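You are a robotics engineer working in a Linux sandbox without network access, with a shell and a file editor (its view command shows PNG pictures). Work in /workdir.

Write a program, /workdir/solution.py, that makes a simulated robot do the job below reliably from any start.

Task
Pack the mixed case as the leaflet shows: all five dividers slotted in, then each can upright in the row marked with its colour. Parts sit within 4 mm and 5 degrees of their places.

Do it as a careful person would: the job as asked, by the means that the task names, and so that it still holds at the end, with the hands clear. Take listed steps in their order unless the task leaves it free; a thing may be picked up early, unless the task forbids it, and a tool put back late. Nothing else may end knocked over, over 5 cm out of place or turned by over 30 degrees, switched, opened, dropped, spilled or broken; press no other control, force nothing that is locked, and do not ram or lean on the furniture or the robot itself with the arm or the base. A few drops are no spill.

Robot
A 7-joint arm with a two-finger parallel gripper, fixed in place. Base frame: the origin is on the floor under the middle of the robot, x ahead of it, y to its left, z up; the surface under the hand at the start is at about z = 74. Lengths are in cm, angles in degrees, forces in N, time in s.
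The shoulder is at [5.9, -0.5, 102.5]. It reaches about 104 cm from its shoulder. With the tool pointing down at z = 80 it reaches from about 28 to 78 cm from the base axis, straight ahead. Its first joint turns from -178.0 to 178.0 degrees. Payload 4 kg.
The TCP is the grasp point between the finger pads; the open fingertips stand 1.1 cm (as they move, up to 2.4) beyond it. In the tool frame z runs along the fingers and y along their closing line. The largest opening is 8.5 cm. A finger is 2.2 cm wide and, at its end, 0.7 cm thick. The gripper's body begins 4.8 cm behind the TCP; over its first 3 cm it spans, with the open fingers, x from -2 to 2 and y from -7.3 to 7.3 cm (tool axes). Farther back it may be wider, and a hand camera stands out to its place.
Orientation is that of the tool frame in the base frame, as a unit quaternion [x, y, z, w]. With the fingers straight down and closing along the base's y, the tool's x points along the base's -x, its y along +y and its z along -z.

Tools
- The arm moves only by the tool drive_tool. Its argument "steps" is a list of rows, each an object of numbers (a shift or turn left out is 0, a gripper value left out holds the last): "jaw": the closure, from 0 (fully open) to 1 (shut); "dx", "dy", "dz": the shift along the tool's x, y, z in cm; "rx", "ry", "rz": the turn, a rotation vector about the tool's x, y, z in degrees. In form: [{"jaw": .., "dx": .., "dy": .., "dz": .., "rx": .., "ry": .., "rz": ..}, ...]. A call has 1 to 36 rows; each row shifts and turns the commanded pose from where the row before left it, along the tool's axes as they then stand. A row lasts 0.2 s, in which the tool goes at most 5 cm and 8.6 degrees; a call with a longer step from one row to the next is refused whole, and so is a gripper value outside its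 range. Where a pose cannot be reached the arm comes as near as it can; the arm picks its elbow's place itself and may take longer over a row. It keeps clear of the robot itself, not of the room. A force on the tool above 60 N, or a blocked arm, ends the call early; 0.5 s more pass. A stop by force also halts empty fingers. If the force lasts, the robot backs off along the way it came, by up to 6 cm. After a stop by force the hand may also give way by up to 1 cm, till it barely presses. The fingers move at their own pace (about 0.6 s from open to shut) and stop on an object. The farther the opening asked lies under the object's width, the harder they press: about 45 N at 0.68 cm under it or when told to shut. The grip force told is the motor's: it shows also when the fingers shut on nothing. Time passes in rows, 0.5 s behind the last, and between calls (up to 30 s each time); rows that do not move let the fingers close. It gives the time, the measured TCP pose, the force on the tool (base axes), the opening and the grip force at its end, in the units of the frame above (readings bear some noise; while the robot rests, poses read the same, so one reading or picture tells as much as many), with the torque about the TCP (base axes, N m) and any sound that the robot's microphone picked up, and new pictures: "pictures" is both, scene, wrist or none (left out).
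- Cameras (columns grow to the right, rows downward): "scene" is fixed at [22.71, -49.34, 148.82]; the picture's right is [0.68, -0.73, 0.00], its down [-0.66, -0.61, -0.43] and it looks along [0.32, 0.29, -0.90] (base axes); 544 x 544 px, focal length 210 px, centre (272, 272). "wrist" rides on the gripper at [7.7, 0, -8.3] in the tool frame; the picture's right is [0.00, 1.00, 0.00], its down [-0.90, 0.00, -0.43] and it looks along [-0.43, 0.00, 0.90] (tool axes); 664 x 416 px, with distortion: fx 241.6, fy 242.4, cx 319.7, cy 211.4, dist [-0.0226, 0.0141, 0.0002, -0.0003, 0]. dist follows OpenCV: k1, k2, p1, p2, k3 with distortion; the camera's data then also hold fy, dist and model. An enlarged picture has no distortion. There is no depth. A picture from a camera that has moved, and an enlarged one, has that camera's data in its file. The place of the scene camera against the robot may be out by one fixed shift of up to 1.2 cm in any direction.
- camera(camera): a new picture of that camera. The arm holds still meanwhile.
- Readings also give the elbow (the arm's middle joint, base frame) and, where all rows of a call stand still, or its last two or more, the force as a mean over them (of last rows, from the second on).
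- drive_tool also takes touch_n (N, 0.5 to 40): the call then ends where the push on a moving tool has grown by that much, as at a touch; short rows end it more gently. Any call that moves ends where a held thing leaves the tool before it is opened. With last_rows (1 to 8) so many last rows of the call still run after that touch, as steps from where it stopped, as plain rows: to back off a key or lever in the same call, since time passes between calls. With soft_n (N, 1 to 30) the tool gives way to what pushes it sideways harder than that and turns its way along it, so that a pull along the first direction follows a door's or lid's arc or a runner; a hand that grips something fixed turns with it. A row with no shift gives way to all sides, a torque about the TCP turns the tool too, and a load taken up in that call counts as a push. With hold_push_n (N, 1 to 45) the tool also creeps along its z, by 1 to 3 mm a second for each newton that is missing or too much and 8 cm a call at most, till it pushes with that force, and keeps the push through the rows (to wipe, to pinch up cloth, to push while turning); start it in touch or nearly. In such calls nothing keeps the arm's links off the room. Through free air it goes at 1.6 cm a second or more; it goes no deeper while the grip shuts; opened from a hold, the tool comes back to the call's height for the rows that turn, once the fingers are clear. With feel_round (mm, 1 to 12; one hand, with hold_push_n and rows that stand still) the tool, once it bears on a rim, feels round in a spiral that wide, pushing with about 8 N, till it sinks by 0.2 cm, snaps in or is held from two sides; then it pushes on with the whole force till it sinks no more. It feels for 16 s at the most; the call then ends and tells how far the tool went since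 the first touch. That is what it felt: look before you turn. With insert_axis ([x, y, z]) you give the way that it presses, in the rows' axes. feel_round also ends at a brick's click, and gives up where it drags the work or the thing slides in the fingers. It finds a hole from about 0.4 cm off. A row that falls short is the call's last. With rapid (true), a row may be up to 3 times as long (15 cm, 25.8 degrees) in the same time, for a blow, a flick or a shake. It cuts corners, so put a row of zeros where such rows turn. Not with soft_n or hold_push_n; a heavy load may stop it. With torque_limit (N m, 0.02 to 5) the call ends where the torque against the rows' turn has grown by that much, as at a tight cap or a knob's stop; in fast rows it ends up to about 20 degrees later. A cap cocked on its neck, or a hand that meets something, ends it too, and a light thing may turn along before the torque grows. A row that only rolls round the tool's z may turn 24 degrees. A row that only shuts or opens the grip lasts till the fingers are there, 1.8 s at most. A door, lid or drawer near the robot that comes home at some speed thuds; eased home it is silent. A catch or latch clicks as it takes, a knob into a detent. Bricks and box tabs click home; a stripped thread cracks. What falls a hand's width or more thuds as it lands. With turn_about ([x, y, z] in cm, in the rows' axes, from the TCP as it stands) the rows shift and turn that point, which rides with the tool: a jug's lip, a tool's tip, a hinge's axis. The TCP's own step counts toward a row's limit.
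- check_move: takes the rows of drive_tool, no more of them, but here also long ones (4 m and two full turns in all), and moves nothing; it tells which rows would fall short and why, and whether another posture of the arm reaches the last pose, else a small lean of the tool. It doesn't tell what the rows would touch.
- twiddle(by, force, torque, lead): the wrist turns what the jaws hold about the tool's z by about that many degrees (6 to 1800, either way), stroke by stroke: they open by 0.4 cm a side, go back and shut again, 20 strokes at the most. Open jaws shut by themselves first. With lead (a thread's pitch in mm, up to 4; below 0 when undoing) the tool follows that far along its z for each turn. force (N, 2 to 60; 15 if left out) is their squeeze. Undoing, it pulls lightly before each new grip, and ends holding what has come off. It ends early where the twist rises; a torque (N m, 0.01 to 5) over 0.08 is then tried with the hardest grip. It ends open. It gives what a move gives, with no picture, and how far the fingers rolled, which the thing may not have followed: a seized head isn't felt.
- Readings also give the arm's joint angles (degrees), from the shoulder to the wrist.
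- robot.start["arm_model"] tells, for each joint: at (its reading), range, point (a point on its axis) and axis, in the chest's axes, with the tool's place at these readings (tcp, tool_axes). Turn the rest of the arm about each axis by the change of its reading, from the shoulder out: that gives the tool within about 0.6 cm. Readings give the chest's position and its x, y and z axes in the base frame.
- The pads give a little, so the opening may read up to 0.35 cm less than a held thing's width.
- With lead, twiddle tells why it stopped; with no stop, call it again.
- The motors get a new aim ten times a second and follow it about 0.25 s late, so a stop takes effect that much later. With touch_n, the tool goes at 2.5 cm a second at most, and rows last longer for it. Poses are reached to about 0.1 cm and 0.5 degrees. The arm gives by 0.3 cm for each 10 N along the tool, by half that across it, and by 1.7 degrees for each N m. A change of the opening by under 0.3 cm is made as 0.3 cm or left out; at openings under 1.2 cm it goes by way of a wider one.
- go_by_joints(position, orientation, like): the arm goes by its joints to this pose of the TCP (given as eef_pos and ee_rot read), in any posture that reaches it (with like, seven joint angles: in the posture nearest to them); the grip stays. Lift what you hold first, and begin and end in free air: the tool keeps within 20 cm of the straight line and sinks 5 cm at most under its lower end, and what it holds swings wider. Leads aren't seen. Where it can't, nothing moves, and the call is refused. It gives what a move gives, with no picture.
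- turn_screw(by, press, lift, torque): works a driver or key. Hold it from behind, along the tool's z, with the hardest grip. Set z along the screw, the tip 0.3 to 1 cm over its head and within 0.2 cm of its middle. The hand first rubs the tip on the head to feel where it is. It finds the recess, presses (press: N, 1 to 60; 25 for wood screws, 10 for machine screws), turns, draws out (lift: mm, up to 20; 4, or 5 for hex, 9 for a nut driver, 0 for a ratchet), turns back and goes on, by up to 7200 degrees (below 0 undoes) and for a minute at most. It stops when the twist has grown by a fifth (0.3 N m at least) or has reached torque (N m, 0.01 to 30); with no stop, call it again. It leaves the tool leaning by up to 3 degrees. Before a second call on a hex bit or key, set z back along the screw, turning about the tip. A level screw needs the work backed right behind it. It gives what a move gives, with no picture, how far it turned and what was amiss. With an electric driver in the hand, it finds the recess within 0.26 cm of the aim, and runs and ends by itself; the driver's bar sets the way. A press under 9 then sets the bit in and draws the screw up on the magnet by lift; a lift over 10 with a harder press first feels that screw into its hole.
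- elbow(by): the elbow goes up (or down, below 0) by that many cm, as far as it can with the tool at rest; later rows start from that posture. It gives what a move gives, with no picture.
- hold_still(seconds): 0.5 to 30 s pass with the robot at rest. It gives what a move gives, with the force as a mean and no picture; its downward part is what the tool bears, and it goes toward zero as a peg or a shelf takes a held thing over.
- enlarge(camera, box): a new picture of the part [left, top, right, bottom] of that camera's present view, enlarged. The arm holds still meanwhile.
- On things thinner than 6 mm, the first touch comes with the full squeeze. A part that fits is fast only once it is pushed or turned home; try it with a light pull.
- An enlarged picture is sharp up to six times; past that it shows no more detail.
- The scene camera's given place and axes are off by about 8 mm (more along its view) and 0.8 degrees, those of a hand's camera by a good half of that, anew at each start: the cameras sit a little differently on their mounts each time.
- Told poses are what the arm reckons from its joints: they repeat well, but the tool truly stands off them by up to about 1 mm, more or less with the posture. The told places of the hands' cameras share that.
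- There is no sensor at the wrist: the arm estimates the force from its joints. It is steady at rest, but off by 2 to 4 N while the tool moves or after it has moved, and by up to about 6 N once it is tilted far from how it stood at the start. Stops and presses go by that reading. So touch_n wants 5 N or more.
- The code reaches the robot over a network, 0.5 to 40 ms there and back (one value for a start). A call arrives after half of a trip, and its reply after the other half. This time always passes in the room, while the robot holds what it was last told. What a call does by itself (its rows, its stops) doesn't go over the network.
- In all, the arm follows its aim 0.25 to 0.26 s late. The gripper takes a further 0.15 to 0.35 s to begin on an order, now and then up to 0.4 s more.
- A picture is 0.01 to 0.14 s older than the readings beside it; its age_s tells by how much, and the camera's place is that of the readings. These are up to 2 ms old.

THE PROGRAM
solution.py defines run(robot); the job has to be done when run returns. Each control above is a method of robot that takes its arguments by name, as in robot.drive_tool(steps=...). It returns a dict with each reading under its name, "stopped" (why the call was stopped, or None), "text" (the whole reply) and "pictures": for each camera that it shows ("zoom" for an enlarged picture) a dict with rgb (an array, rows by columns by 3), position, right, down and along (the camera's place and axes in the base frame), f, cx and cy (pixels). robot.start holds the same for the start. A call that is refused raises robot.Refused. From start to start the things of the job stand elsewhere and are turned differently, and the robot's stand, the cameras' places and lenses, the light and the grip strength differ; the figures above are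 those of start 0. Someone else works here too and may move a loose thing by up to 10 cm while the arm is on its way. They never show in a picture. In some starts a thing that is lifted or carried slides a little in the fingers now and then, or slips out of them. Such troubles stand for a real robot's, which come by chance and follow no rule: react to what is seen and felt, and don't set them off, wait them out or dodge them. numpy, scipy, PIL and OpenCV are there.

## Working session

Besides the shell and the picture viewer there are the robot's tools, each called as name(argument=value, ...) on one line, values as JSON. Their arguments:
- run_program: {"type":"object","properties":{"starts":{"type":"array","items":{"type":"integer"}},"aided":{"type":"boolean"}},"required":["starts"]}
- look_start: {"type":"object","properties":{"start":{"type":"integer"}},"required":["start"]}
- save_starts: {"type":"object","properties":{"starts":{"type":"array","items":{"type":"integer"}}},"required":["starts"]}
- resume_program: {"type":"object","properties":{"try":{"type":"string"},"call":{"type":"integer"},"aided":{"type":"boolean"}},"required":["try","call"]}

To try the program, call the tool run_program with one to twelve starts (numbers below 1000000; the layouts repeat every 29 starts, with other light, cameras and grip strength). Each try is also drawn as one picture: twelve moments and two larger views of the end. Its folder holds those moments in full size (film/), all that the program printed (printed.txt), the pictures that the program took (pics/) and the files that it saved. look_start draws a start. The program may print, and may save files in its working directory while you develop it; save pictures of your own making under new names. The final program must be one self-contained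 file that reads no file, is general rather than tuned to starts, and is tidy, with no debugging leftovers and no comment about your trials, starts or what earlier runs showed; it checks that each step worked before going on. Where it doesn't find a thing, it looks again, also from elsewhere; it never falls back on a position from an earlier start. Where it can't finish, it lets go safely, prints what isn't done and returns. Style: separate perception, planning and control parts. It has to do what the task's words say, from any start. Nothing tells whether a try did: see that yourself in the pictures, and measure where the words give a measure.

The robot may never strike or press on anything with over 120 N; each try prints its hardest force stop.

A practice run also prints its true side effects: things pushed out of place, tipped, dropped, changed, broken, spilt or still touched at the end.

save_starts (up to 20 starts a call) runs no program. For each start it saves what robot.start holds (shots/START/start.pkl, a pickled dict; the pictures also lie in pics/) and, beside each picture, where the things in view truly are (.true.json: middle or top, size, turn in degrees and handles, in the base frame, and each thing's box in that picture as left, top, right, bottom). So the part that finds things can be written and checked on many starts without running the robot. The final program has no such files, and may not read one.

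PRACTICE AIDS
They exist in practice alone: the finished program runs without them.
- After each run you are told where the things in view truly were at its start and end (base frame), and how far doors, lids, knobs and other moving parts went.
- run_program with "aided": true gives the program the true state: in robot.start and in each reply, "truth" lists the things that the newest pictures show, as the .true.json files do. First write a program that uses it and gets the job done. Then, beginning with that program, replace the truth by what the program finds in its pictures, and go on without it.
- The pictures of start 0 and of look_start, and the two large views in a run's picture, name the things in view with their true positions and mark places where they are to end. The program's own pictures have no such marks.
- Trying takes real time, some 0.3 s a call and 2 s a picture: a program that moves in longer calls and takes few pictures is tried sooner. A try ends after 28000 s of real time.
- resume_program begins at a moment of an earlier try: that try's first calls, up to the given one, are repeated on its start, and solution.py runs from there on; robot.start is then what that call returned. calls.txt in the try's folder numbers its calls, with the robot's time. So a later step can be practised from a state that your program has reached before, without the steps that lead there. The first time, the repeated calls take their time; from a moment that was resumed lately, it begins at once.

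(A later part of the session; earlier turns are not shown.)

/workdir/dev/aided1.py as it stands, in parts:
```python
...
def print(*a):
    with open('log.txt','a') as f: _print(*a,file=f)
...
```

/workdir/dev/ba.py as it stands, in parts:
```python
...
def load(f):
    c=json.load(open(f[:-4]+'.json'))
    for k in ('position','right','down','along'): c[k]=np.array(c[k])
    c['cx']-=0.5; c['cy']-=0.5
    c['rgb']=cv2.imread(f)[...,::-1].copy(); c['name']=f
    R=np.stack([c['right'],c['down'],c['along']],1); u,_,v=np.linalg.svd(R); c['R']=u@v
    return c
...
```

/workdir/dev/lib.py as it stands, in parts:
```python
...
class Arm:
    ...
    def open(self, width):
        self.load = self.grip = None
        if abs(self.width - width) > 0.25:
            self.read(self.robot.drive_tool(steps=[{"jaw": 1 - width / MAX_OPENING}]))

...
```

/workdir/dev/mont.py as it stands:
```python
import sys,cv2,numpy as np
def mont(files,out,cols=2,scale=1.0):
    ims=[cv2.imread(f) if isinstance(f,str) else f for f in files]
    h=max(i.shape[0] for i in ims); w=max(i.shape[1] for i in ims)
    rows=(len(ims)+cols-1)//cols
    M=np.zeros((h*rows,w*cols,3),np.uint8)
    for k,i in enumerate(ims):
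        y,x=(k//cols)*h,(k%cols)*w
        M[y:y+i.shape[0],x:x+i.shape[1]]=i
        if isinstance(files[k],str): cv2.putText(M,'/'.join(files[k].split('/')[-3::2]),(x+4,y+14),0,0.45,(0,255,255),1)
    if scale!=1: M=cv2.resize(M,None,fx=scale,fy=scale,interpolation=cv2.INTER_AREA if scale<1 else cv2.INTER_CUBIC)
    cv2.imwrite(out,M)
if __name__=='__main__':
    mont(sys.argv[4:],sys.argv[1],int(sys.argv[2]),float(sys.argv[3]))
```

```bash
        return grid[(grid @ sides[:, :2].T + sides[:, 2]).max(1) < -margin]


# ---- The arm's reach and the hand's room -------------------------------------

def wrist_of(pose):
    return pose.p - WRIST_TO_TCP * pose.R[:, 2]


def swing_and_yaw(pose):
    """The tool's lean from straight down as a rotation vector, and its yaw counted from the arm's plane."""
    axis = np.cross(-UP, pose.R[:, 2])
    swing = axis / max(norm(axis), 1e-9) * math.degrees(math.acos(np.clip(-pose.R[2, 2], -1, 1)))
    plane = azimuth(wrist_of(pose))
    return swing, plane + wrap(angle_of(turn(-swing) @ pose.R[:, 0]) - plane)


def blend(a, b, fractions):
    """Poses between two tool poses, turning the way round that the wrist can follow."""
    (swing_a, yaw_a), (swing_b, yaw_b) = swing_and_yaw(a), swing_and_yaw(b)
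    return [Pose(a.p + f * (b.p - a.p),
                 turn(swing_a + f * (swing_b - swing_a)) @ tool_down(a.p, yaw_a + f * (yaw_b - yaw_a)).R)
            for f in fractions]


def reachable(pose):
    """Whether the arm, elbow up, takes a tool pose well inside its joints' limits."""
    arm = wrist_of(pose) - SHOULDER
    length = norm(arm)
    if not WRIST_RANGE[0] <= length <= WRIST_RANGE[1] or norm(arm[:2]) < 15:
        return False
    drop = math.degrees(math.acos((length ** 2 + FOREARM ** 2 - UPPER_ARM ** 2) / (2 * length * FOREARM)))
    forearm = turn(drop * heading(angle_of(arm) + 90)) @ arm / length
    bend = math.degrees(math.acos(np.clip(forearm @ pose.R[:, 2], -1, 1)))
    swing, yaw = swing_and_yaw(pose)
    return bend < 110 and abs(yaw - angle_of(arm)) < 140 - 0.3 * norm(swing)


def within_reach(pose):
    """The pose, drawn towards the robot as far as the arm's length demands."""
    arm = wrist_of(pose) - SHOULDER
    excess = norm(arm[:2]) - math.sqrt(max(WRIST_RANGE[1] ** 2 - arm[2] ** 2, 0)) + 0.01
    return pose.shifted(-max(excess, 0) * heading(angle_of(arm)))


def viewpoint(eye, target, yaw, yaws=range(-180, 180, 15)):
    """A tool pose that puts the camera near the eye point, facing the target, turned near a yaw."""
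    for pull, pitch in itertools.product(np.arange(0, 40, 4), (CAMERA_PITCH, 10)):
        place = eye - pull * heading(azimuth(eye))
        sight = (target - place) / norm(target - place)
        axis = np.cross(-UP, sight)
        swing = turn(axis / max(norm(axis), 1e-9) * math.degrees(math.acos(-sight[2])))
        for change in sorted(yaws, key=abs):
            axes = swing @ tool_down(place, yaw + change, pitch).R
            pose = Pose(place - axes @ CAMERA_IN_TOOL, axes)
            if reachable(pose) and -axes[2, 2] > 0.6:
                return pose
    return None


def box_points(*spans):
    """Points on the surface of a box that is given by its spans along x, y and z."""
    points = lattice(*(np.linspace(low, high, math.ceil((high - low) / 1.8) + 1) for low, high in spans))
    return points[(np.isclose(points, np.min(spans, 1)) | np.isclose(points, np.max(spans, 1))).any(1)]


@functools.lru_cache(None)
def hand_points(width):
    """Points on the fingers, the gripper's body, the camera and the wrist, in the tool frame."""
    finger = np.vstack([np.linspace(a, b, math.ceil(norm(b - a).max() / 0.7) + 1).reshape(-1, 3)
                        for a, b in finger_links(width)])
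    finger = np.unique(np.vstack([finger, finger * [0, 1, 1]]).round(2), axis=0)
    parts = [finger, finger * [1, -1, 1],
             box_points((-2, 2), (-3.6, 3.6), (-8, -4.8)), box_points((-5.4, -2), (-2, 2), (-12, -8.5)),
             box_points((6.3, 9.8), (-1.6, 1.6), (-12, -8.2)), box_points((2, 8.2), (-5.2, 5.2), (-17, -14))]
    parts += [circle(4.2 if z > -14 else 4.9, 12, z) for z in np.arange(-10.3, -37, -3.2)]
    return np.vstack(parts)


class Obstacles:
    """Measures the room between points and the table or a set of solids."""

    def __init__(self, solids):
        self.solids = solids
        corners = [solid.pose.place(solid.outline) for solid in solids]
        self.low, self.high = np.array([c.min(0) - 3 for c in corners]), np.array([c.max(0) + 3 for c in corners])

    def room(self, points):
        """The least distance, up to 3 cm."""
        least = min(3.0, points[:, 2].min() - TABLE)
        points = points[points[:, 2] < self.high[:, 2].max()]
        if len(points):
            for k in np.flatnonzero(((self.low < points.max(0)) & (self.high > points.min(0))).all(1)):
                least = min(least, self.solids[k].distance(points).min())
        return least


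class Relief:
    """The height of what stands on the table, widened by a margin."""

    def __init__(self, solids, margin):
        self.area = Area((-20, -110), (125, 110), 0.5)
        self.heights = np.full(self.area.shape, TABLE, np.float32)
        for solid in solids:
            corners = solid.pose.place(solid.outline)
            low, high = self.cells(corners.min(0) - 0.5), self.cells(corners.max(0) + 1)
            xs, ys = self.area.xs[low[0]:high[0]], self.area.ys[low[1]:high[1]]
            zs = np.arange(corners[:, 2].max(), corners[:, 2].min() - 0.5, -0.5)
            inside = solid.distance(lattice(xs, ys, zs)).reshape(len(xs), len(ys), len(zs)) < 0.25
            patch = self.heights[low[0]:high[0], low[1]:high[1]]
            np.maximum(patch, (inside * zs).max(-1), out=patch, casting="unsafe")
        size = 2 * round(margin / self.area.step) + 1
        self.heights = cv2.dilate(self.heights, cv2.getStructuringElement(cv2.MORPH_ELLIPSE, (size, size)))

    def cells(self, points):
        cells = np.round((points[..., :2] - self.area.low) / self.area.step).astype(int)
        return np.clip(cells, 0, np.array(self.area.shape) - 1)

    def lowest(self, places, offsets):
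        """How low origins at level places may go before one of the offset points touches."""
        cells = self.cells(places[..., None, :2] + offsets[..., :2])
        return (self.heights[cells[..., 0], cells[..., 1]] - offsets[..., 2]).max(-1)


# ---- Paths -------------------------------------------------------------------

HEADROOM = 2.5


def plan_transit(world, start, goal, points):
    """Tool poses from start to goal: up, across above every can, and down."""
    relief = Relief(world.solids() if world.case else [], 3.0)
    poses = blend(start, goal, np.linspace(0, 1, 24))
    offsets = np.array([points @ pose.R.T for pose in poses])
    height = max(relief.lowest(np.array([pose.p for pose in poses]), offsets).max(),
                 LID + CASE_FLOOR - offsets[..., 2].min()) + HEADROOM
    return [within_reach(pose.at_height(max(pose.p[2], height))) for pose in poses] + [goal]


def outermost(points, count):
    """A well spread selection of points, beginning with the one farthest along the tool."""
    chosen = [points[:, 2].argmax()]
    distances = norm(points - points[chosen[0]])
    while len(chosen) < count:
        chosen.append(distances.argmax())
        distances = np.minimum(distances, norm(points - points[chosen[-1]]))
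    return points[chosen]


def plan_carry(world, relief, start, goal, load, width):
    """Tool poses from start to goal that keep a load low over what lies below it, or None."""
    hand = hand_points(width)
    points = np.vstack([load, outermost(hand[hand[:, 2] > -18], 70), outermost(hand[hand[:, 2] <= -18], 20)])
    fractions = np.linspace(0, 1, 49)
    a, b = start.p[:2], goal.p[:2]
    detours = [point for point in world.table_points(6.0, 2.0) if gap(a, point) + gap(point, b) < gap(a, b) + 25]
    entries = [b] + list(b + circle(6.0, 8)[:, :2])
    routes = [[a, b]] + [[a, via, entry, b] for via in [a] + detours for entry in entries]
    places, lengths = [], []
    for route in map(np.array, routes):
        run = np.r_[0, np.cumsum(gap(route[1:], route[:-1]) + 1e-6)]
        places.append(np.column_stack([np.interp(fractions * run[-1], run, side) for side in route.T]))
        lengths.append(run[-1])
    places, steps = np.array(places), np.array(lengths)[:, None] * fractions[1]
    best = (np.inf, None, None)
    for timing in (ramp(fractions, 0.1, 0.85), ramp(fractions, 0.6, 0.95), ramp(fractions, 0.05, 0.4)):
        poses = blend(start, goal, timing)
        offsets = np.array([points @ pose.R.T for pose in poses])
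        heights = relief.lowest(places, offsets) + HEADROOM
        heights = ease_heights(heights, steps, start.p[2], goal.p[2])
        drops = heights + offsets[:, :len(load), 2].min(1) - TABLE
        costs = (steps * (1 + 0.35 * drops)).sum(1) + np.abs(np.diff(heights)).sum(1) + heights[:, [0, -1]].sum(1)
        wrists = np.dstack([places, heights]) - WRIST_TO_TCP * np.array([pose.R[:, 2] for pose in poses])
        spans = norm(wrists - SHOULDER)
        costs[((spans > WRIST_RANGE[1]) | (spans < WRIST_RANGE[0])).any(1)] = np.inf
        k = costs.argmin()
        if costs[k] < best[0]:
            best = costs[k], np.column_stack([places[k], heights[k]]), poses
    return None if best[1] is None else [Pose(p, pose.R) for p, pose in zip(*best[1:])] + [goal]


def ease_heights(heights, steps, first, last):
    """Height profiles that climb early and sink late.

    Within 3 cm of its ends a path keeps the height that it has just outside, for there
    the room was measured exactly, without the relief's margin.
    """
    count = heights.shape[1]
    rows, columns = np.arange(len(heights))[:, None], np.arange(count)
    near = np.where(steps * count > 7, np.ceil(3 / steps), 0).astype(int)
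    heights = heights[rows, np.clip(columns, near, count - 1 - near)]
    heights = np.maximum(heights, np.maximum(first * (columns <= near), last * (columns >= count - 1 - near)))
    heights = ndimage.maximum_filter1d(heights, 3)
    apart = np.abs(columns[:, None] - columns)
    return (heights[:, None] - np.maximum(steps[..., None], 0.5) * apart).max(-1)


# ---- Grips -------------------------------------------------------------------

class Grip:
    """A way to hold a thing: the tool's pose in the thing's frame, and the openings on it and round it."""

    def __init__(self, pose, width, opening, release, cost):
        self.pose, self.width, self.opening, self.release, self.cost = pose, width, opening, release, cost


class Move:
    """A thing, a grip for it and the pose in which to put it down."""

    def __init__(self, thing, grip, target):
        self.thing, self.grip, self.target = thing, grip, target


def backed_off(pose, distance):
    return pose @ Pose(-distance * UP)


def can_grips(can):
    tilts = (0, 12, 24, 36, 46) if can.standing else (0, 15, 30, 45, 60, 75, 90)
    return [Grip(tool_down(-(3.1 if tilt < 70 else 5.0) * UP, yaw, tilt), 2 * CAN_RADIUS, MAX_OPENING, 7.6,
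                 0.05 * tilt) for tilt in tilts for yaw in range(0, 360, 15)]


def divider_grips(divider):
    """Grips on the faces from the top edge; those at the middle, deep and straight, are best."""
    grips = []
    for offset, depth, tilt, yaw in itertools.product((0, -2, 2, -4, 4, -7.2, 7.2), (3.0, 2.2),
                                                      (0, -15, 15, -30, 30), (0, 180)):
        tips = tool_down([offset, 0, DIVIDER_HEIGHT / 2 - depth], yaw, tilt)
        grips.append(Grip(backed_off(tips, fingertip(DIVIDER_THICKNESS)), DIVIDER_THICKNESS, 2.0, 2.0,
                          0.3 * abs(offset) + 0.04 * abs(tilt) + (3.0 - depth)))
    return grips


def crowding(obstacles, pose, widths, least):
    """A cost for having the hand at a pose and bringing it there; infinite without the least room."""
    if not (reachable(pose) and reachable(pose.shifted(3 * UP))):
        return np.inf
    room = 3.0
    for distance, width in [(0, width) for width in widths] + [(d, widths[0]) for d in (2.5, 5, 9)]:
        room = min(room, obstacles.room(backed_off(pose, distance).place(hand_points(width))))
        if room < least:
            return np.inf
    return 2 * max(0.0, 1.2 - room)


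def lifted(world, thing, tool):
    """The tool's pose after raising the held thing clear of the table, its rack or the case."""
    bottom = thing.pose.place(thing.outline)[:, 2].min()
    if over_case(world.case, thing.middle, 1.0):
        support = RIM
    else:
        support = TABLE + RACK_HEIGHT * isinstance(thing, Divider)
    return tool.shifted((max(support - bottom, 0) + HEADROOM) * UP)


def plan_move(world, thing, grips, targets):
    """The best way to bring a thing into one of the target poses, given with their costs; or None."""
    solids = world.solids(without=thing)
    obstacles, relief = Obstacles(solids), Relief(solids, 1.5)
    picks = [(grip.cost + crowding(obstacles, thing.pose @ grip.pose, (grip.opening, grip.width), 0.45), grip)
             for grip in grips]
    options = []
    for cost, grip in sorted(picks, key=lambda pick: pick[0]):
        if cost == np.inf or (len(options) >= 12 and cost > sorted(o[0] for o in options)[11]):
            break
        pick = thing.pose @ grip.pose
        for target, extra in targets(grip):
            put = target @ grip.pose
            swivel = abs(swing_and_yaw(put)[1] - swing_and_yaw(pick)[1])
            total = cost + extra + 0.003 * swivel + crowding(obstacles, put, (grip.release, grip.width), 0.3)
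            if total < np.inf:
                options.append((total, grip, target))
    for _, grip, target in sorted(options, key=lambda option: option[0])[:12]:
        start = lifted(world, thing, thing.pose @ grip.pose)
        goal = lifted(world, thing.at(target), target @ grip.pose)
        if plan_carry(world, relief, start, goal, grip.pose.local(thing.outline), grip.width):
            return Move(thing, grip, target)
    return None


def place_targets(world, place):
    """The poses in which a grip may bring a part into its place, with their costs."""
    pose = place.thing(world.case).pose

    def targets(grip):
        if isinstance(place.part, Divider):
            return [(pose @ level(0, 0, 0, yaw), 0.0) for yaw in (0, 180)]
        poses = [pose @ level(0, 0, 0, yaw - grip.pose.yaw) for yaw in range(45, 360, 90)]
        return [(p, 0.04 * gap((p @ grip.pose).place(CAMERA_IN_TOOL), world.case.p)) for p in poses]

    return targets


def table_targets(world, can):
    """Free spots, near a can and easy to reach, on which to stand it for a new grip."""
    obstacles = Obstacles([solid for solid in world.solids(without=can)])
    spots = []
    for x, y in world.table_points(2.0, CAN_RADIUS):
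        spot = level(x, y, LID)
        room = obstacles.room(spot.place(np.vstack([circle(5.0, 16, z) for z in (-12.7, -8, -2)])))
        if room > 0 and reachable(tool_down([x, y, LID + 8], azimuth(spot.p))):
            spots.append((0.04 * gap(spot.p, can.middle) + 0.01 * gap(spot.p, world.case.p) - 0.5 * room, spot))
    chosen = []
    for cost, spot in sorted(spots, key=lambda entry: entry[0]):
        if all(gap(spot.p, other.p) > 7 for _, other in chosen):
            chosen.append((cost, spot))
    return lambda grip: [(spot @ level(0, 0, 0, yaw - grip.pose.yaw), cost)
                         for cost, spot in chosen[:8] for yaw in range(0, 360, 30)]
E
cat > src/30_control.py <<'E'


# =============================================================================
# Control
# =============================================================================

class Trouble(Exception):
    """A step did not go as planned, so the table needs a new look."""


class Slipped(Trouble):
    """The held thing has left the fingers."""


class Arm:
    """Moves the arm, keeps its latest readings and watches what it holds."""

    def __init__(self, robot):
        self.robot, self.camera = robot, Camera()
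        self.load = self.grip = None
        self.read(robot.start)

    def read(self, reply):
        self.pose = Pose(reply["eef_pos"], Rotation.from_quat(reply["ee_rot"]).as_matrix())
        self.width = reply["width"]
        return reply["stopped"]

    def look(self):
        held = None if self.load is None else self.pose.place(self.load)
        return View(self.robot.camera(camera="wrist")["pictures"]["wrist"], self.camera, self.pose, self.width, held)

    def rows(self, poses, step):
        """Rows that lead from the measured pose through the poses, a step's length at the most."""
        path = [self.pose] + list(poses)
        shares = [max(norm(b.p - a.p) / step, angle_between(a, b) / 7.0, 1e-6) for a, b in zip(path, path[1:])]
        run = np.r_[0, np.cumsum(shares)]
        rows, last = [], self.pose
        for mark in np.linspace(0, run[-1], math.ceil(run[-1]) + 1)[1:]:
            k = min(np.searchsorted(run, mark) - 1, len(shares) - 1)
            pose, = blend(path[k], path[k + 1], [(mark - run[k]) / shares[k]])
            change = last.inverse() @ pose
            values = np.r_[change.p, Rotation.from_matrix(change.R).as_rotvec(degrees=True)]
            rows.append(dict(zip(("dx", "dy", "dz", "rx", "ry", "rz"), values.tolist())))
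            last = pose
        return rows

    def drive(self, poses, step, **options):
        """Follow the poses and give the reason if the robot stopped on the way."""
        rows, stopped = self.rows(poses, step), None
        while rows and not stopped:
            stopped = self.read(self.robot.drive_tool(steps=rows[:36], **options))
            rows = rows[36:]
            if self.grip and ("left the tool" in (stopped or "") or self.width < 0.5 * self.grip.width):
                self.load = self.grip = None
                raise Slipped("it slipped out of the fingers")
        log("   at", self.pose.p, "err", self.pose.p - poses[-1].p, round(angle_between(self.pose, poses[-1]), 1), "w", self.width, (stopped or "")[:60])  # dev
        return stopped

    def near(self, pose, distance, angle):
        return norm(self.pose.p - pose.p) < distance and angle_between(self.pose, pose) < angle

    def move(self, poses, step=4.0):
        """Follow poses through free air."""
        stopped = self.drive(poses, step)
        if not stopped and not self.near(poses[-1], 0.4, 1.5):
            stopped = self.drive(poses[-1:], step)
        if not self.near(poses[-1], 1.0, 3.0):
            raise Trouble(f"the arm did not arrive ({stopped})")

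    def feel(self, pose, step=0.5, force=8.0):
        """Go straight towards a pose until something is touched; gives how far short the tool stopped."""
        self.drive([pose], step, touch_n=force)
        return norm(self.pose.p - pose.p)

    def jump(self, pose):
        """Go by the joints to a pose in free air, with the elbow up and the wrist far from its limits."""
        plane = azimuth(wrist_of(pose))
        posture = [plane, 30, 0, 50, 0, 100, swing_and_yaw(pose)[1] - plane]
        self.read(self.robot.go_by_joints(position=pose.p.tolist(), like=[float(q) for q in posture],
                                          orientation=Rotation.from_matrix(pose.R).as_quat().tolist()))

    def open(self, width):
        self.load = self.grip = None
        if abs(self.width - width) > 0.25:
            self.read(self.robot.drive_tool(steps=[{"jaw": 1 - width / MAX_OPENING}]))

    def take(self, thing, grip):
        """Shut the fingers and tell whether they stopped on the thing's width."""
        self.read(self.robot.drive_tool(steps=[{"jaw": 1.0}]))
        log("   grip", self.width)  # dev
        if abs(self.width - grip.width) > min(0.4, 0.7 * grip.width):
            return False
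        self.load, self.grip = self.pose.local(thing.pose.place(thing.outline)), grip
        return True
E
python3 - <<'E'
p='/workdir/src/00_geometry.py'; s=open(p).read()
s=s.replace('''def level(x''','''def angle_between(a, b):
    return math.degrees(math.acos(np.clip((np.trace(a.R.T @ b.R) - 1) / 2, -1, 1)))


def level(x''')
open(p,'w').write(s)
E
cat > dev/build.py <<'E'
"""Concatenate the parts. 'dev' keeps the log lines and adds the practice logger; 'final' strips them."""
import glob,sys
text=''.join(open(f).read() for f in sorted(glob.glob('/workdir/src/[0-9]*.py')))
open('/workdir/dev/lib.py','w').write(text+'\nVERBOSE=[0]\ndef log(*a):\n    if VERBOSE[0]: print(*a)\ndef note(*a,**k): pass\n')
if len(sys.argv)>1:
    if sys.argv[1]=='dev':
        text+='\n\n'+open('/workdir/dev/logger.py').read()
        for extra in sys.argv[2:]: text+='\n\n'+open(extra).read()
    else: text=''.join(l for l in text.splitlines(True) if not l.rstrip().endswith('# dev'))
    open('/workdir/solution.py','w').write(text)
E
cd dev; sed -i 's/c=find_case(S,A,(),True)/c=find_case(S,A,np.arange(0,180,2.),(),True)/' t_cal.py; sed -i 's/Area((18,-88),(98,72),0.2))/Area((18,-88),(98,72),0.2),case)/' t_lid.py;  python3 t_div.py | grep -v close | cut -c1-220; python3 t_lid.py | grep -v "extra black .* 0.[5-9][0-9]* [1-9].0$"
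cat > t_track.py <<'E'
from data import *
import lib
for run in RUNS[6:]:
    if 'start4' in run: continue
    D=shots(run); cam,case=cam_of(run); out=[]
    for d in D:
        if d['tag'] not in('div_hover','can_hover'): continue
        T=truth(d,'case')[0]; tp=level(*T['centre'][:2],0,case.yaw+wrap(T['yaw']-case.yaw,180))
        tool=Pose(d['eef_pos'],Rotation.from_quat(d['ee_rot']).as_matrix())
        cans=[Can('x',level(*t['centre'][:2],t['foot_top_z'][1])) for t in truth(d,' can') if t['tilt']<3]
        packed=[Can('x',level(ROWS[np.abs(ROWS-l[0]).argmin()],COLUMNS[np.abs(COLUMNS-l[1]).argmin()],90.1)) for c in cans for l in [tp.local(c.pose.p)] if over_case(tp,c.pose.p) and c.pose.p[2]<91]
        held=Pose(tool.p+3.1*UP).place(Can.outline) if d['tag']=='can_hover' else tool.place(lattice(np.linspace(-18,18,30),[0],[0,7]))
        v=view(d,cam,held); oth=[c for c in cans if not over_case(tp,c.pose.p)]
        p,share=fit_case([v],tp.shifted([0.25,-0.2,0]),packed,oth); _,s2=fit_case([v],tp.shifted([2.5,3,0]),packed,oth); _,s3=fit_case([v],tp@Pose([7.2,0,0]),packed,oth)
        out.append('%d:%.2f/%.1f %.1f(%.1f,%.1f)'%(len(packed),gap(p.p,tp.p),wrap(p.yaw-tp.yaw),share,s2,s3))
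    print(run[-8:],*out)
E
python3 t_track.py
```

```text
/008_start1 5 1.4s s[0.20 0.19 0.1|1.0 0.3 0.9] s[0.20 0.19 0.1|1.0 0.4 0.9] l[0.04 0.09 0.2|0.9 0.4 0.8] s[0.05 0.17 0.2|1.0 0.4 0.8] l[0.11 0.06 0.3|0.7 0.4 0.5]
/008_start5 5 1.3s s[0.10 0.07 0.3|1.0 0.3 0.9] l[-0.05 0.03 -0.7|0.9 0.4 0.9] l[0.00 0.03 -0.6|0.9 0.5 0.7] s[0.05 0.10 0.3|1.0 0.4 0.7] s[-0.05 0.03 0.1|0.9 0.4 0.7]
/008_start8 5 1.3s s[-0.11 0.02 0.4|1.0 0.2 0.9] s[-0.05 -0.03 0.3|1.0 0.4 0.9] l[0.00 -0.11 0.1|0.9 0.4 0.8] s[-0.05 0.08 0.4|1.0 0.3 0.8] l[-0.00 -0.12 -0.0|0.9 0.4 0.8]
008_start11 5 1.4s s[-0.06 0.11 0.4|1.0 0.2 1.0] s[-0.04 0.13 0.3|1.0 0.3 0.9] l[0.10 -0.07 -0.2|0.9 0.5 0.8] l[0.10 -0.07 -0.2|0.9 0.5 0.7]
008_start14 5 1.2s s[0.15 0.03 -0.4|1.0 0.3 0.9] l[0.15 0.01 0.5|0.9 0.4 0.8] s[0.70 0.02 -0.5|1.0 0.1 0.8] s[0.20 0.05 -0.4|1.0 0.3 0.8] l[0.11 -0.01 0.3|0.8 0.4 0.6]
008_start16 5 1.5s s[-0.19 0.10 0.2|1.0 0.2 0.9] s[0.11 0.10 0.1|1.0 0.4 0.9] l[0.15 0.05 -0.0|0.9 0.4 0.9] s[-0.29 0.12 0.2|1.0 0.2 0.8] l[-0.00 0.01 -0.1|0.9 0.4 0.7]
/009_start3 5 1.1s s[0.15 0.03 0.4|1.0 0.4 0.9] s[0.20 0.02 0.3|1.0 0.4 0.9] l[0.05 -0.10 0.2|0.9 0.4 0.8] s[0.15 0.06 0.5|1.0 0.4 0.8] l[0.05 -0.09 0.2|0.7 0.4 0.5]
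/010_start2 5 1.3s s[-0.05 0.07 -0.2|1.0 0.3 0.9] l[-0.19 0.06 -0.0|0.9 0.4 0.9] s[-0.05 0.09 -0.3|1.0 0.4 0.8] s[-0.20 0.07 -0.1|1.0 0.4 0.8] l[-0.31 0.06 -0.1|0.9 0.4 0.6]
/010_start4 5 1.1s s[0.05 -0.03 0.2|1.0 0.3 0.9] s[-0.00 -0.02 -0.2|1.0 0.2 0.8] s[0.05 -0.01 0.2|1.0 0.3 0.8] l[0.03 -0.11 -0.1|0.9 0.4 0.7] l[0.03 -0.23 -0.2|0.9 0.4 0.5]
/010_start6 5 1.2s s[-0.04 -0.12 0.3|1.0 0.3 0.9] s[-0.09 -0.17 0.3|1.0 0.5 0.9] s[-0.09 -0.11 0.4|0.9 0.3 0.8] l[-0.05 -0.13 0.1|0.9 0.5 0.8] l[-0.05 -0.12 0.1|0.9 0.5 0.7]
/010_start7 5 1.5s s[-0.10 -0.06 -0.0|1.0 0.3 1.0] s[-0.05 -0.04 0.0|1.0 0.3 1.0] s[-0.05 -0.10 -0.0|1.0 0.5 0.9] l[0.09 -0.02 -0.2|0.9 0.4 0.8] l[0.08 0.01 -0.6|0.8 0.3 0.6]
/010_start9 5 1.2s s[-0.11 0.12 0.3|1.0 0.3 1.0] s[-0.13 0.11 0.3|1.0 0.4 0.9] s[0.00 0.11 0.3|1.0 0.4 0.8] l[0.10 0.10 0.4|0.9 0.4 0.8] l[0.15 0.09 0.4|0.9 0.4 0.6]
010_start10 5 1.1s s[0.09 0.10 0.0|1.0 0.3 0.9] l[-0.05 0.05 -0.2|0.9 0.5 0.9] s[-0.20 0.10 0.1|1.0 0.2 0.9] s[0.10 0.10 0.0|1.0 0.3 0.8] l[0.10 0.05 -0.1|0.9 0.4 0.8]
010_start12 5 1.2s s[-0.04 0.15 0.1|1.0 0.3 1.0] s[0.01 0.16 0.1|1.0 0.3 0.9] s[0.01 0.13 0.2|1.0 0.3 0.8] l[-0.00 -0.03 0.0|0.9 0.5 0.8] l[0.10 0.00 -0.1|0.8 0.4 0.6]
010_start13 5 1.1s s[0.10 0.06 -0.1|1.0 0.3 1.0] s[-0.05 0.07 -0.2|1.0 0.2 0.9] s[0.15 0.09 -0.1|1.0 0.4 0.9] l[0.21 0.02 -0.2|0.9 0.4 0.8]
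  COLOUR (34.2, 40.8, 81.8) orange None (np.float64(0.8011557459831238), np.float32(0.36992303), np.float64(0.005196274568637212), np.int64(1), array([34.4, 41. , 89.7]))
/008_start1 10 10 min [0.55 0.23 0.01] err 0.15 0.31 (0.40) 1.8s missed []
/008_start5 10 10 min [0.6  0.38 0.69] err 0.18 0.27 (0.35) 1.6s missed []
/008_start8 10 10 min [0.59 0.25 0.68] err 0.13 0.23 (0.33) 1.6s missed []
008_start11 10 10 min [0.61 0.36 0.76] err 0.15 0.21 (0.38) 1.6s missed []
008_start14 10 9 min [0.6  0.19 0.86] err 0.12 0.21 (0.42) 1.6s missed [(28.3, -75.6, 81.8)]
008_start16 10 10 min [0.38 0.07 0.33] err 0.13 0.30 (0.44) 1.5s missed []
/009_start3 10 10 min [0.63 0.17 0.88] err 0.10 0.18 (0.43) 1.3s missed []
/010_start2 10 10 min [0.63 0.32 0.27] err 0.18 0.25 (0.40) 1.3s missed []
/010_start4 10 10 min [0.34 0.16 0.75] err 0.14 0.20 (0.50) 1.2s missed []
/010_start6 10 10 min [0.5  0.25 0.73] err 0.11 0.18 (0.29) 1.3s missed []
/010_start7 10 10 min [0.66 0.14 0.69] err 0.12 0.33 (0.31) 1.3s missed []
/010_start9 10 10 min [0.54 0.21 0.81] err 0.08 0.15 (0.36) 1.3s missed []
010_start10 10 10 min [0.58 0.21 0.88] err 0.13 0.21 (0.37) 1.3s missed []
010_start12 10 10 min [0.6  0.2  0.55] err 0.08 0.12 (0.33) 1.3s missed []
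010_start13 10 10 min [0.6  0.16 0.32] err 0.07 0.13 (0.45) 1.3s missed []
9_start3 0:0.05/0.1 1.0(0.0,0.0) 0:0.24/0.1 0.0(0.0,0.0) 0:0.04/0.0 1.0(0.0,0.0) 0:0.10/-0.0 0.9(0.0,0.0) 0:0.08/0.1 1.0(0.0,0.6) 0:0.11/0.2 1.0(0.0,1.0) 1:0.02/-0.0 0.0(0.0,0.0) 2:0.12/-0.0 1.0(0.0,0.6) 3:0.05/0.1 1.0(0.0,0.0) 4:0.10/0.0 0.8(0.0,0.7) 5:0.10/-0.1 1.0(0.0,0.0) 6:0.11/0.1 1.0(0.0,0.5) 7:0.05/0.1 1.0(0.0,0.0) 8:0.06/-0.0 1.0(0.0,0.4) 9:0.25/0.7 1.0(0.0,0.9)
0_start2 0:0.18/0.1 1.0(0.0,0.0) 0:0.16/0.1 1.0(0.0,0.0) 0:0.14/0.0 1.0(0.0,0.0) 0:0.13/0.0 0.9(0.0,0.0) 0:0.23/-0.0 1.0(0.0,0.0) 0:0.18/0.1 1.0(0.0,0.7) 1:0.18/-0.1 1.0(0.0,0.6) 2:0.21/-0.0 1.0(0.0,0.7) 3:0.19/0.1 1.0(0.0,0.6) 4:0.18/0.0 1.0(0.0,0.5) 5:0.14/-0.1 1.0(0.0,0.7) 6:0.21/-0.1 1.0(0.0,0.7) 7:0.15/-0.1 1.0(0.0,0.5) 8:0.21/-0.1 1.0(0.0,0.7)
0_start6 0:0.09/-0.1 1.0(0.0,0.0) 0:0.09/-0.1 1.0(0.0,0.0) 0:0.06/-0.1 0.8(0.0,0.4) 0:0.06/-0.1 0.7(0.0,0.4) 0:0.07/-0.1 0.8(0.0,0.0) 0:0.12/-0.1 1.0(0.0,0.7) 1:0.22/-0.1 0.0(0.0,0.6) 2:0.20/-0.2 0.9(0.0,0.7) 3:0.11/-0.1 1.0(0.0,0.5) 4:0.12/-0.0 1.0(0.0,0.6) 5:0.09/-0.1 0.8(0.0,0.7) 6:0.09/-0.0 1.0(0.0,0.7) 7:0.17/0.1 1.0(0.0,0.4) 8:0.13/0.0 1.0(0.0,0.5)
0_start7 0:0.08/-0.4 1.0(0.0,0.0) 0:0.02/-0.1 0.8(0.0,0.0) 0:0.11/-0.2 0.9(0.0,0.0) 0:0.07/-0.1 0.7(0.0,0.0) 0:0.06/-0.2 0.9(0.0,0.0) 0:0.07/-0.1 1.0(0.0,0.7) 1:0.03/-0.3 0.4(0.0,0.6) 2:0.06/-0.1 0.6(0.0,0.6) 3:0.02/-0.2 1.0(0.3,0.6) 4:0.02/-0.1 1.0(0.0,0.6) 5:0.02/-0.1 0.8(0.0,0.7) 5:0.13/-0.0 1.0(0.0,0.7) 6:0.03/-0.1 1.0(0.0,0.5) 7:0.17/0.0 1.0(0.0,0.6)
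0_start9 0:0.07/-0.3 1.0(0.0,0.0) 0:0.16/-0.2 0.0(0.0,0.0) 0:0.07/-0.2 1.0(0.0,0.0) 0:0.10/-0.1 1.0(0.0,0.0) 0:0.08/-0.2 1.0(0.0,0.0) 0:0.06/-0.3 1.0(0.0,0.7) 1:0.35/0.0 1.0(0.0,0.9) 2:0.08/-0.0 1.0(0.0,0.7) 3:0.01/-0.4 1.0(0.0,0.6) 4:0.06/-0.1 1.0(0.0,0.5) 5:0.11/-0.0 1.0(0.0,0.7) 6:0.13/-0.2 1.0(0.0,0.6) 7:0.07/-0.3 1.0(0.0,0.5) 8:0.06/-0.1 1.0(0.0,0.0)
_start10 0:0.11/0.0 1.0(0.0,0.0) 0:0.05/0.1 1.0(0.0,0.0) 0:0.16/0.3 1.0(0.1,0.4) 0:0.18/0.5 1.0(0.0,0.4) 0:0.68/0.3 0.0(0.0,0.0) 0:0.16/0.1 1.0(0.0,0.7) 1:0.02/-0.0 1.0(0.0,0.9) 2:0.10/0.0 1.0(0.0,0.6) 3:0.31/-0.3 1.0(0.0,0.6) 4:0.20/-0.1 1.0(0.0,0.6) 5:0.18/-0.0 1.0(0.0,0.7) 6:0.18/0.2 1.0(0.0,0.4) 7:0.19/-0.1 1.0(0.0,0.4) 8:0.16/0.2 1.0(0.0,0.5)
_start12 0:0.07/-0.1 0.9(0.0,0.0) 0:0.10/-0.2 1.0(0.0,0.0) 0:0.11/-0.3 0.7(0.0,0.4) 0:0.08/-0.2 0.7(0.0,0.0) 0:0.18/-0.2 0.7(0.0,0.4) 0:0.10/-0.3 0.0(0.0,0.4) 1:0.03/-0.1 1.0(0.0,1.0) 2:0.02/-0.1 1.0(0.0,0.5) 3:0.11/-0.2 1.0(0.0,0.0) 4:0.02/-0.1 1.0(0.0,0.7) 5:0.05/-0.1 0.9(0.0,0.0) 6:0.10/-0.2 0.9(0.0,0.0) 7:0.08/-0.1 1.0(0.0,0.0) 8:0.15/-0.1 1.0(0.0,0.8)
_start13 0:0.02/-0.1 1.0(0.0,0.0) 0:0.02/0.1 1.0(0.0,0.0) 0:0.24/0.0 0.0(0.0,0.0) 0:0.03/0.1 0.8(0.0,0.0) 0:0.12/0.1 1.0(0.0,0.0) 0:0.09/0.1 1.0(0.0,0.7) 1:0.47/0.3 1.0(0.0,0.8) 2:0.14/0.1 1.0(0.0,0.6) 3:0.15/0.1 1.0(0.0,0.3) 4:0.23/0.2 1.0(0.0,0.7) 5:0.13/0.0 1.0(0.0,0.7) 6:0.10/-0.0 1.0(0.0,0.4) 7:0.04/0.0 1.0(0.0,0.5) 8:0.16/-0.0 1.0(0.0,0.7)
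```

```bash
cd /workdir; python3 - <<'E'
import pickle
for i in range(20):
    s=pickle.load(open(f'shots/{i}/start.pkl','rb')); print(i,[round(float(x),1) for x in s['pictures']['scene']['position']],end=' ')
E
echo; grep -l check_move dev/*.py; grep -rh -A12 "check_move\|fall short\|falls short" runs/00[3-7]*/printed.txt runs/00[3-7]*/log.txt 2>/dev/null | cut -c1-300 | head -30; rm -f /tmp/m.png; python3 dev/mont.py /tmp/m.png 3 1 shots/14/pics/*scene.png shots/7/pics/*scene.png shots/14/pics/*wrist.png
```

```text
0 [22.7, -49.3, 148.8] 1 [40.6, -49.1, 148.8] 2 [40.8, -64.1, 148.9] 3 [22.6, 48.8, 149.0] 4 [40.7, 49.3, 132.9] 5 [40.2, -49.1, 148.8] 6 [39.8, 49.0, 148.8] 7 [40.4, -49.2, 148.8] 8 [6.0, -49.2, 149.0] 9 [6.2, -49.2, 133.2] 10 [40.2, -49.1, 148.9] 11 [40.8, 63.7, 149.2] 12 [5.9, 48.9, 149.1] 13 [40.3, 48.8, 149.0] 14 [39.5, -49.5, 148.8] 15 [39.8, -49.6, 148.7] 16 [39.9, -64.1, 148.8] 17 [40.2, -64.0, 148.9] 18 [22.9, 63.6, 149.4] 19 [22.8, -49.2, 148.9] 
would fall short: row 1 (row 1: joint 6, 7 at its end (1 is at the shoulder); short by 0.1 cm and 38.0 degrees; another posture of the arm reaches the last pose)
go [ 45. -11. 108.] err [0.01 0.02 0.02] [0.24 0.08 0.16] q [-38.2  15.4 -29.8  84.4   7.6  82.4  98.1] F [0.0, 1.8, 1.4] t 4.5 None
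go [ 45. -11. 108.] err [0.03 0.03 0.11] [-0.11  0.11  0.23] q [-26.8  13.6 -14.3  84.9   3.4  81.8  12.3] F [-0.5, 1.1, 0.5] t 7.4 None
go [ 45. -11. 108.] err [-0.03 -0.04 -0.1 ] [0.24 0.08 0.  ] q [-18.5  12.9  -3.3  85.7   0.8  81.3 -74.8] F [1.1, 2.5, -0.6] t 10.3 None
go [ 45. -11. 108.] err [ 0.   -0.04  0.05] [-0.34 -0.23 -0.34] q [-26.9  13.8 -14.7  84.7   3.8  82.1  12.5] F [1.0, 0.7, 1.0] t 13.3 None
taken
```

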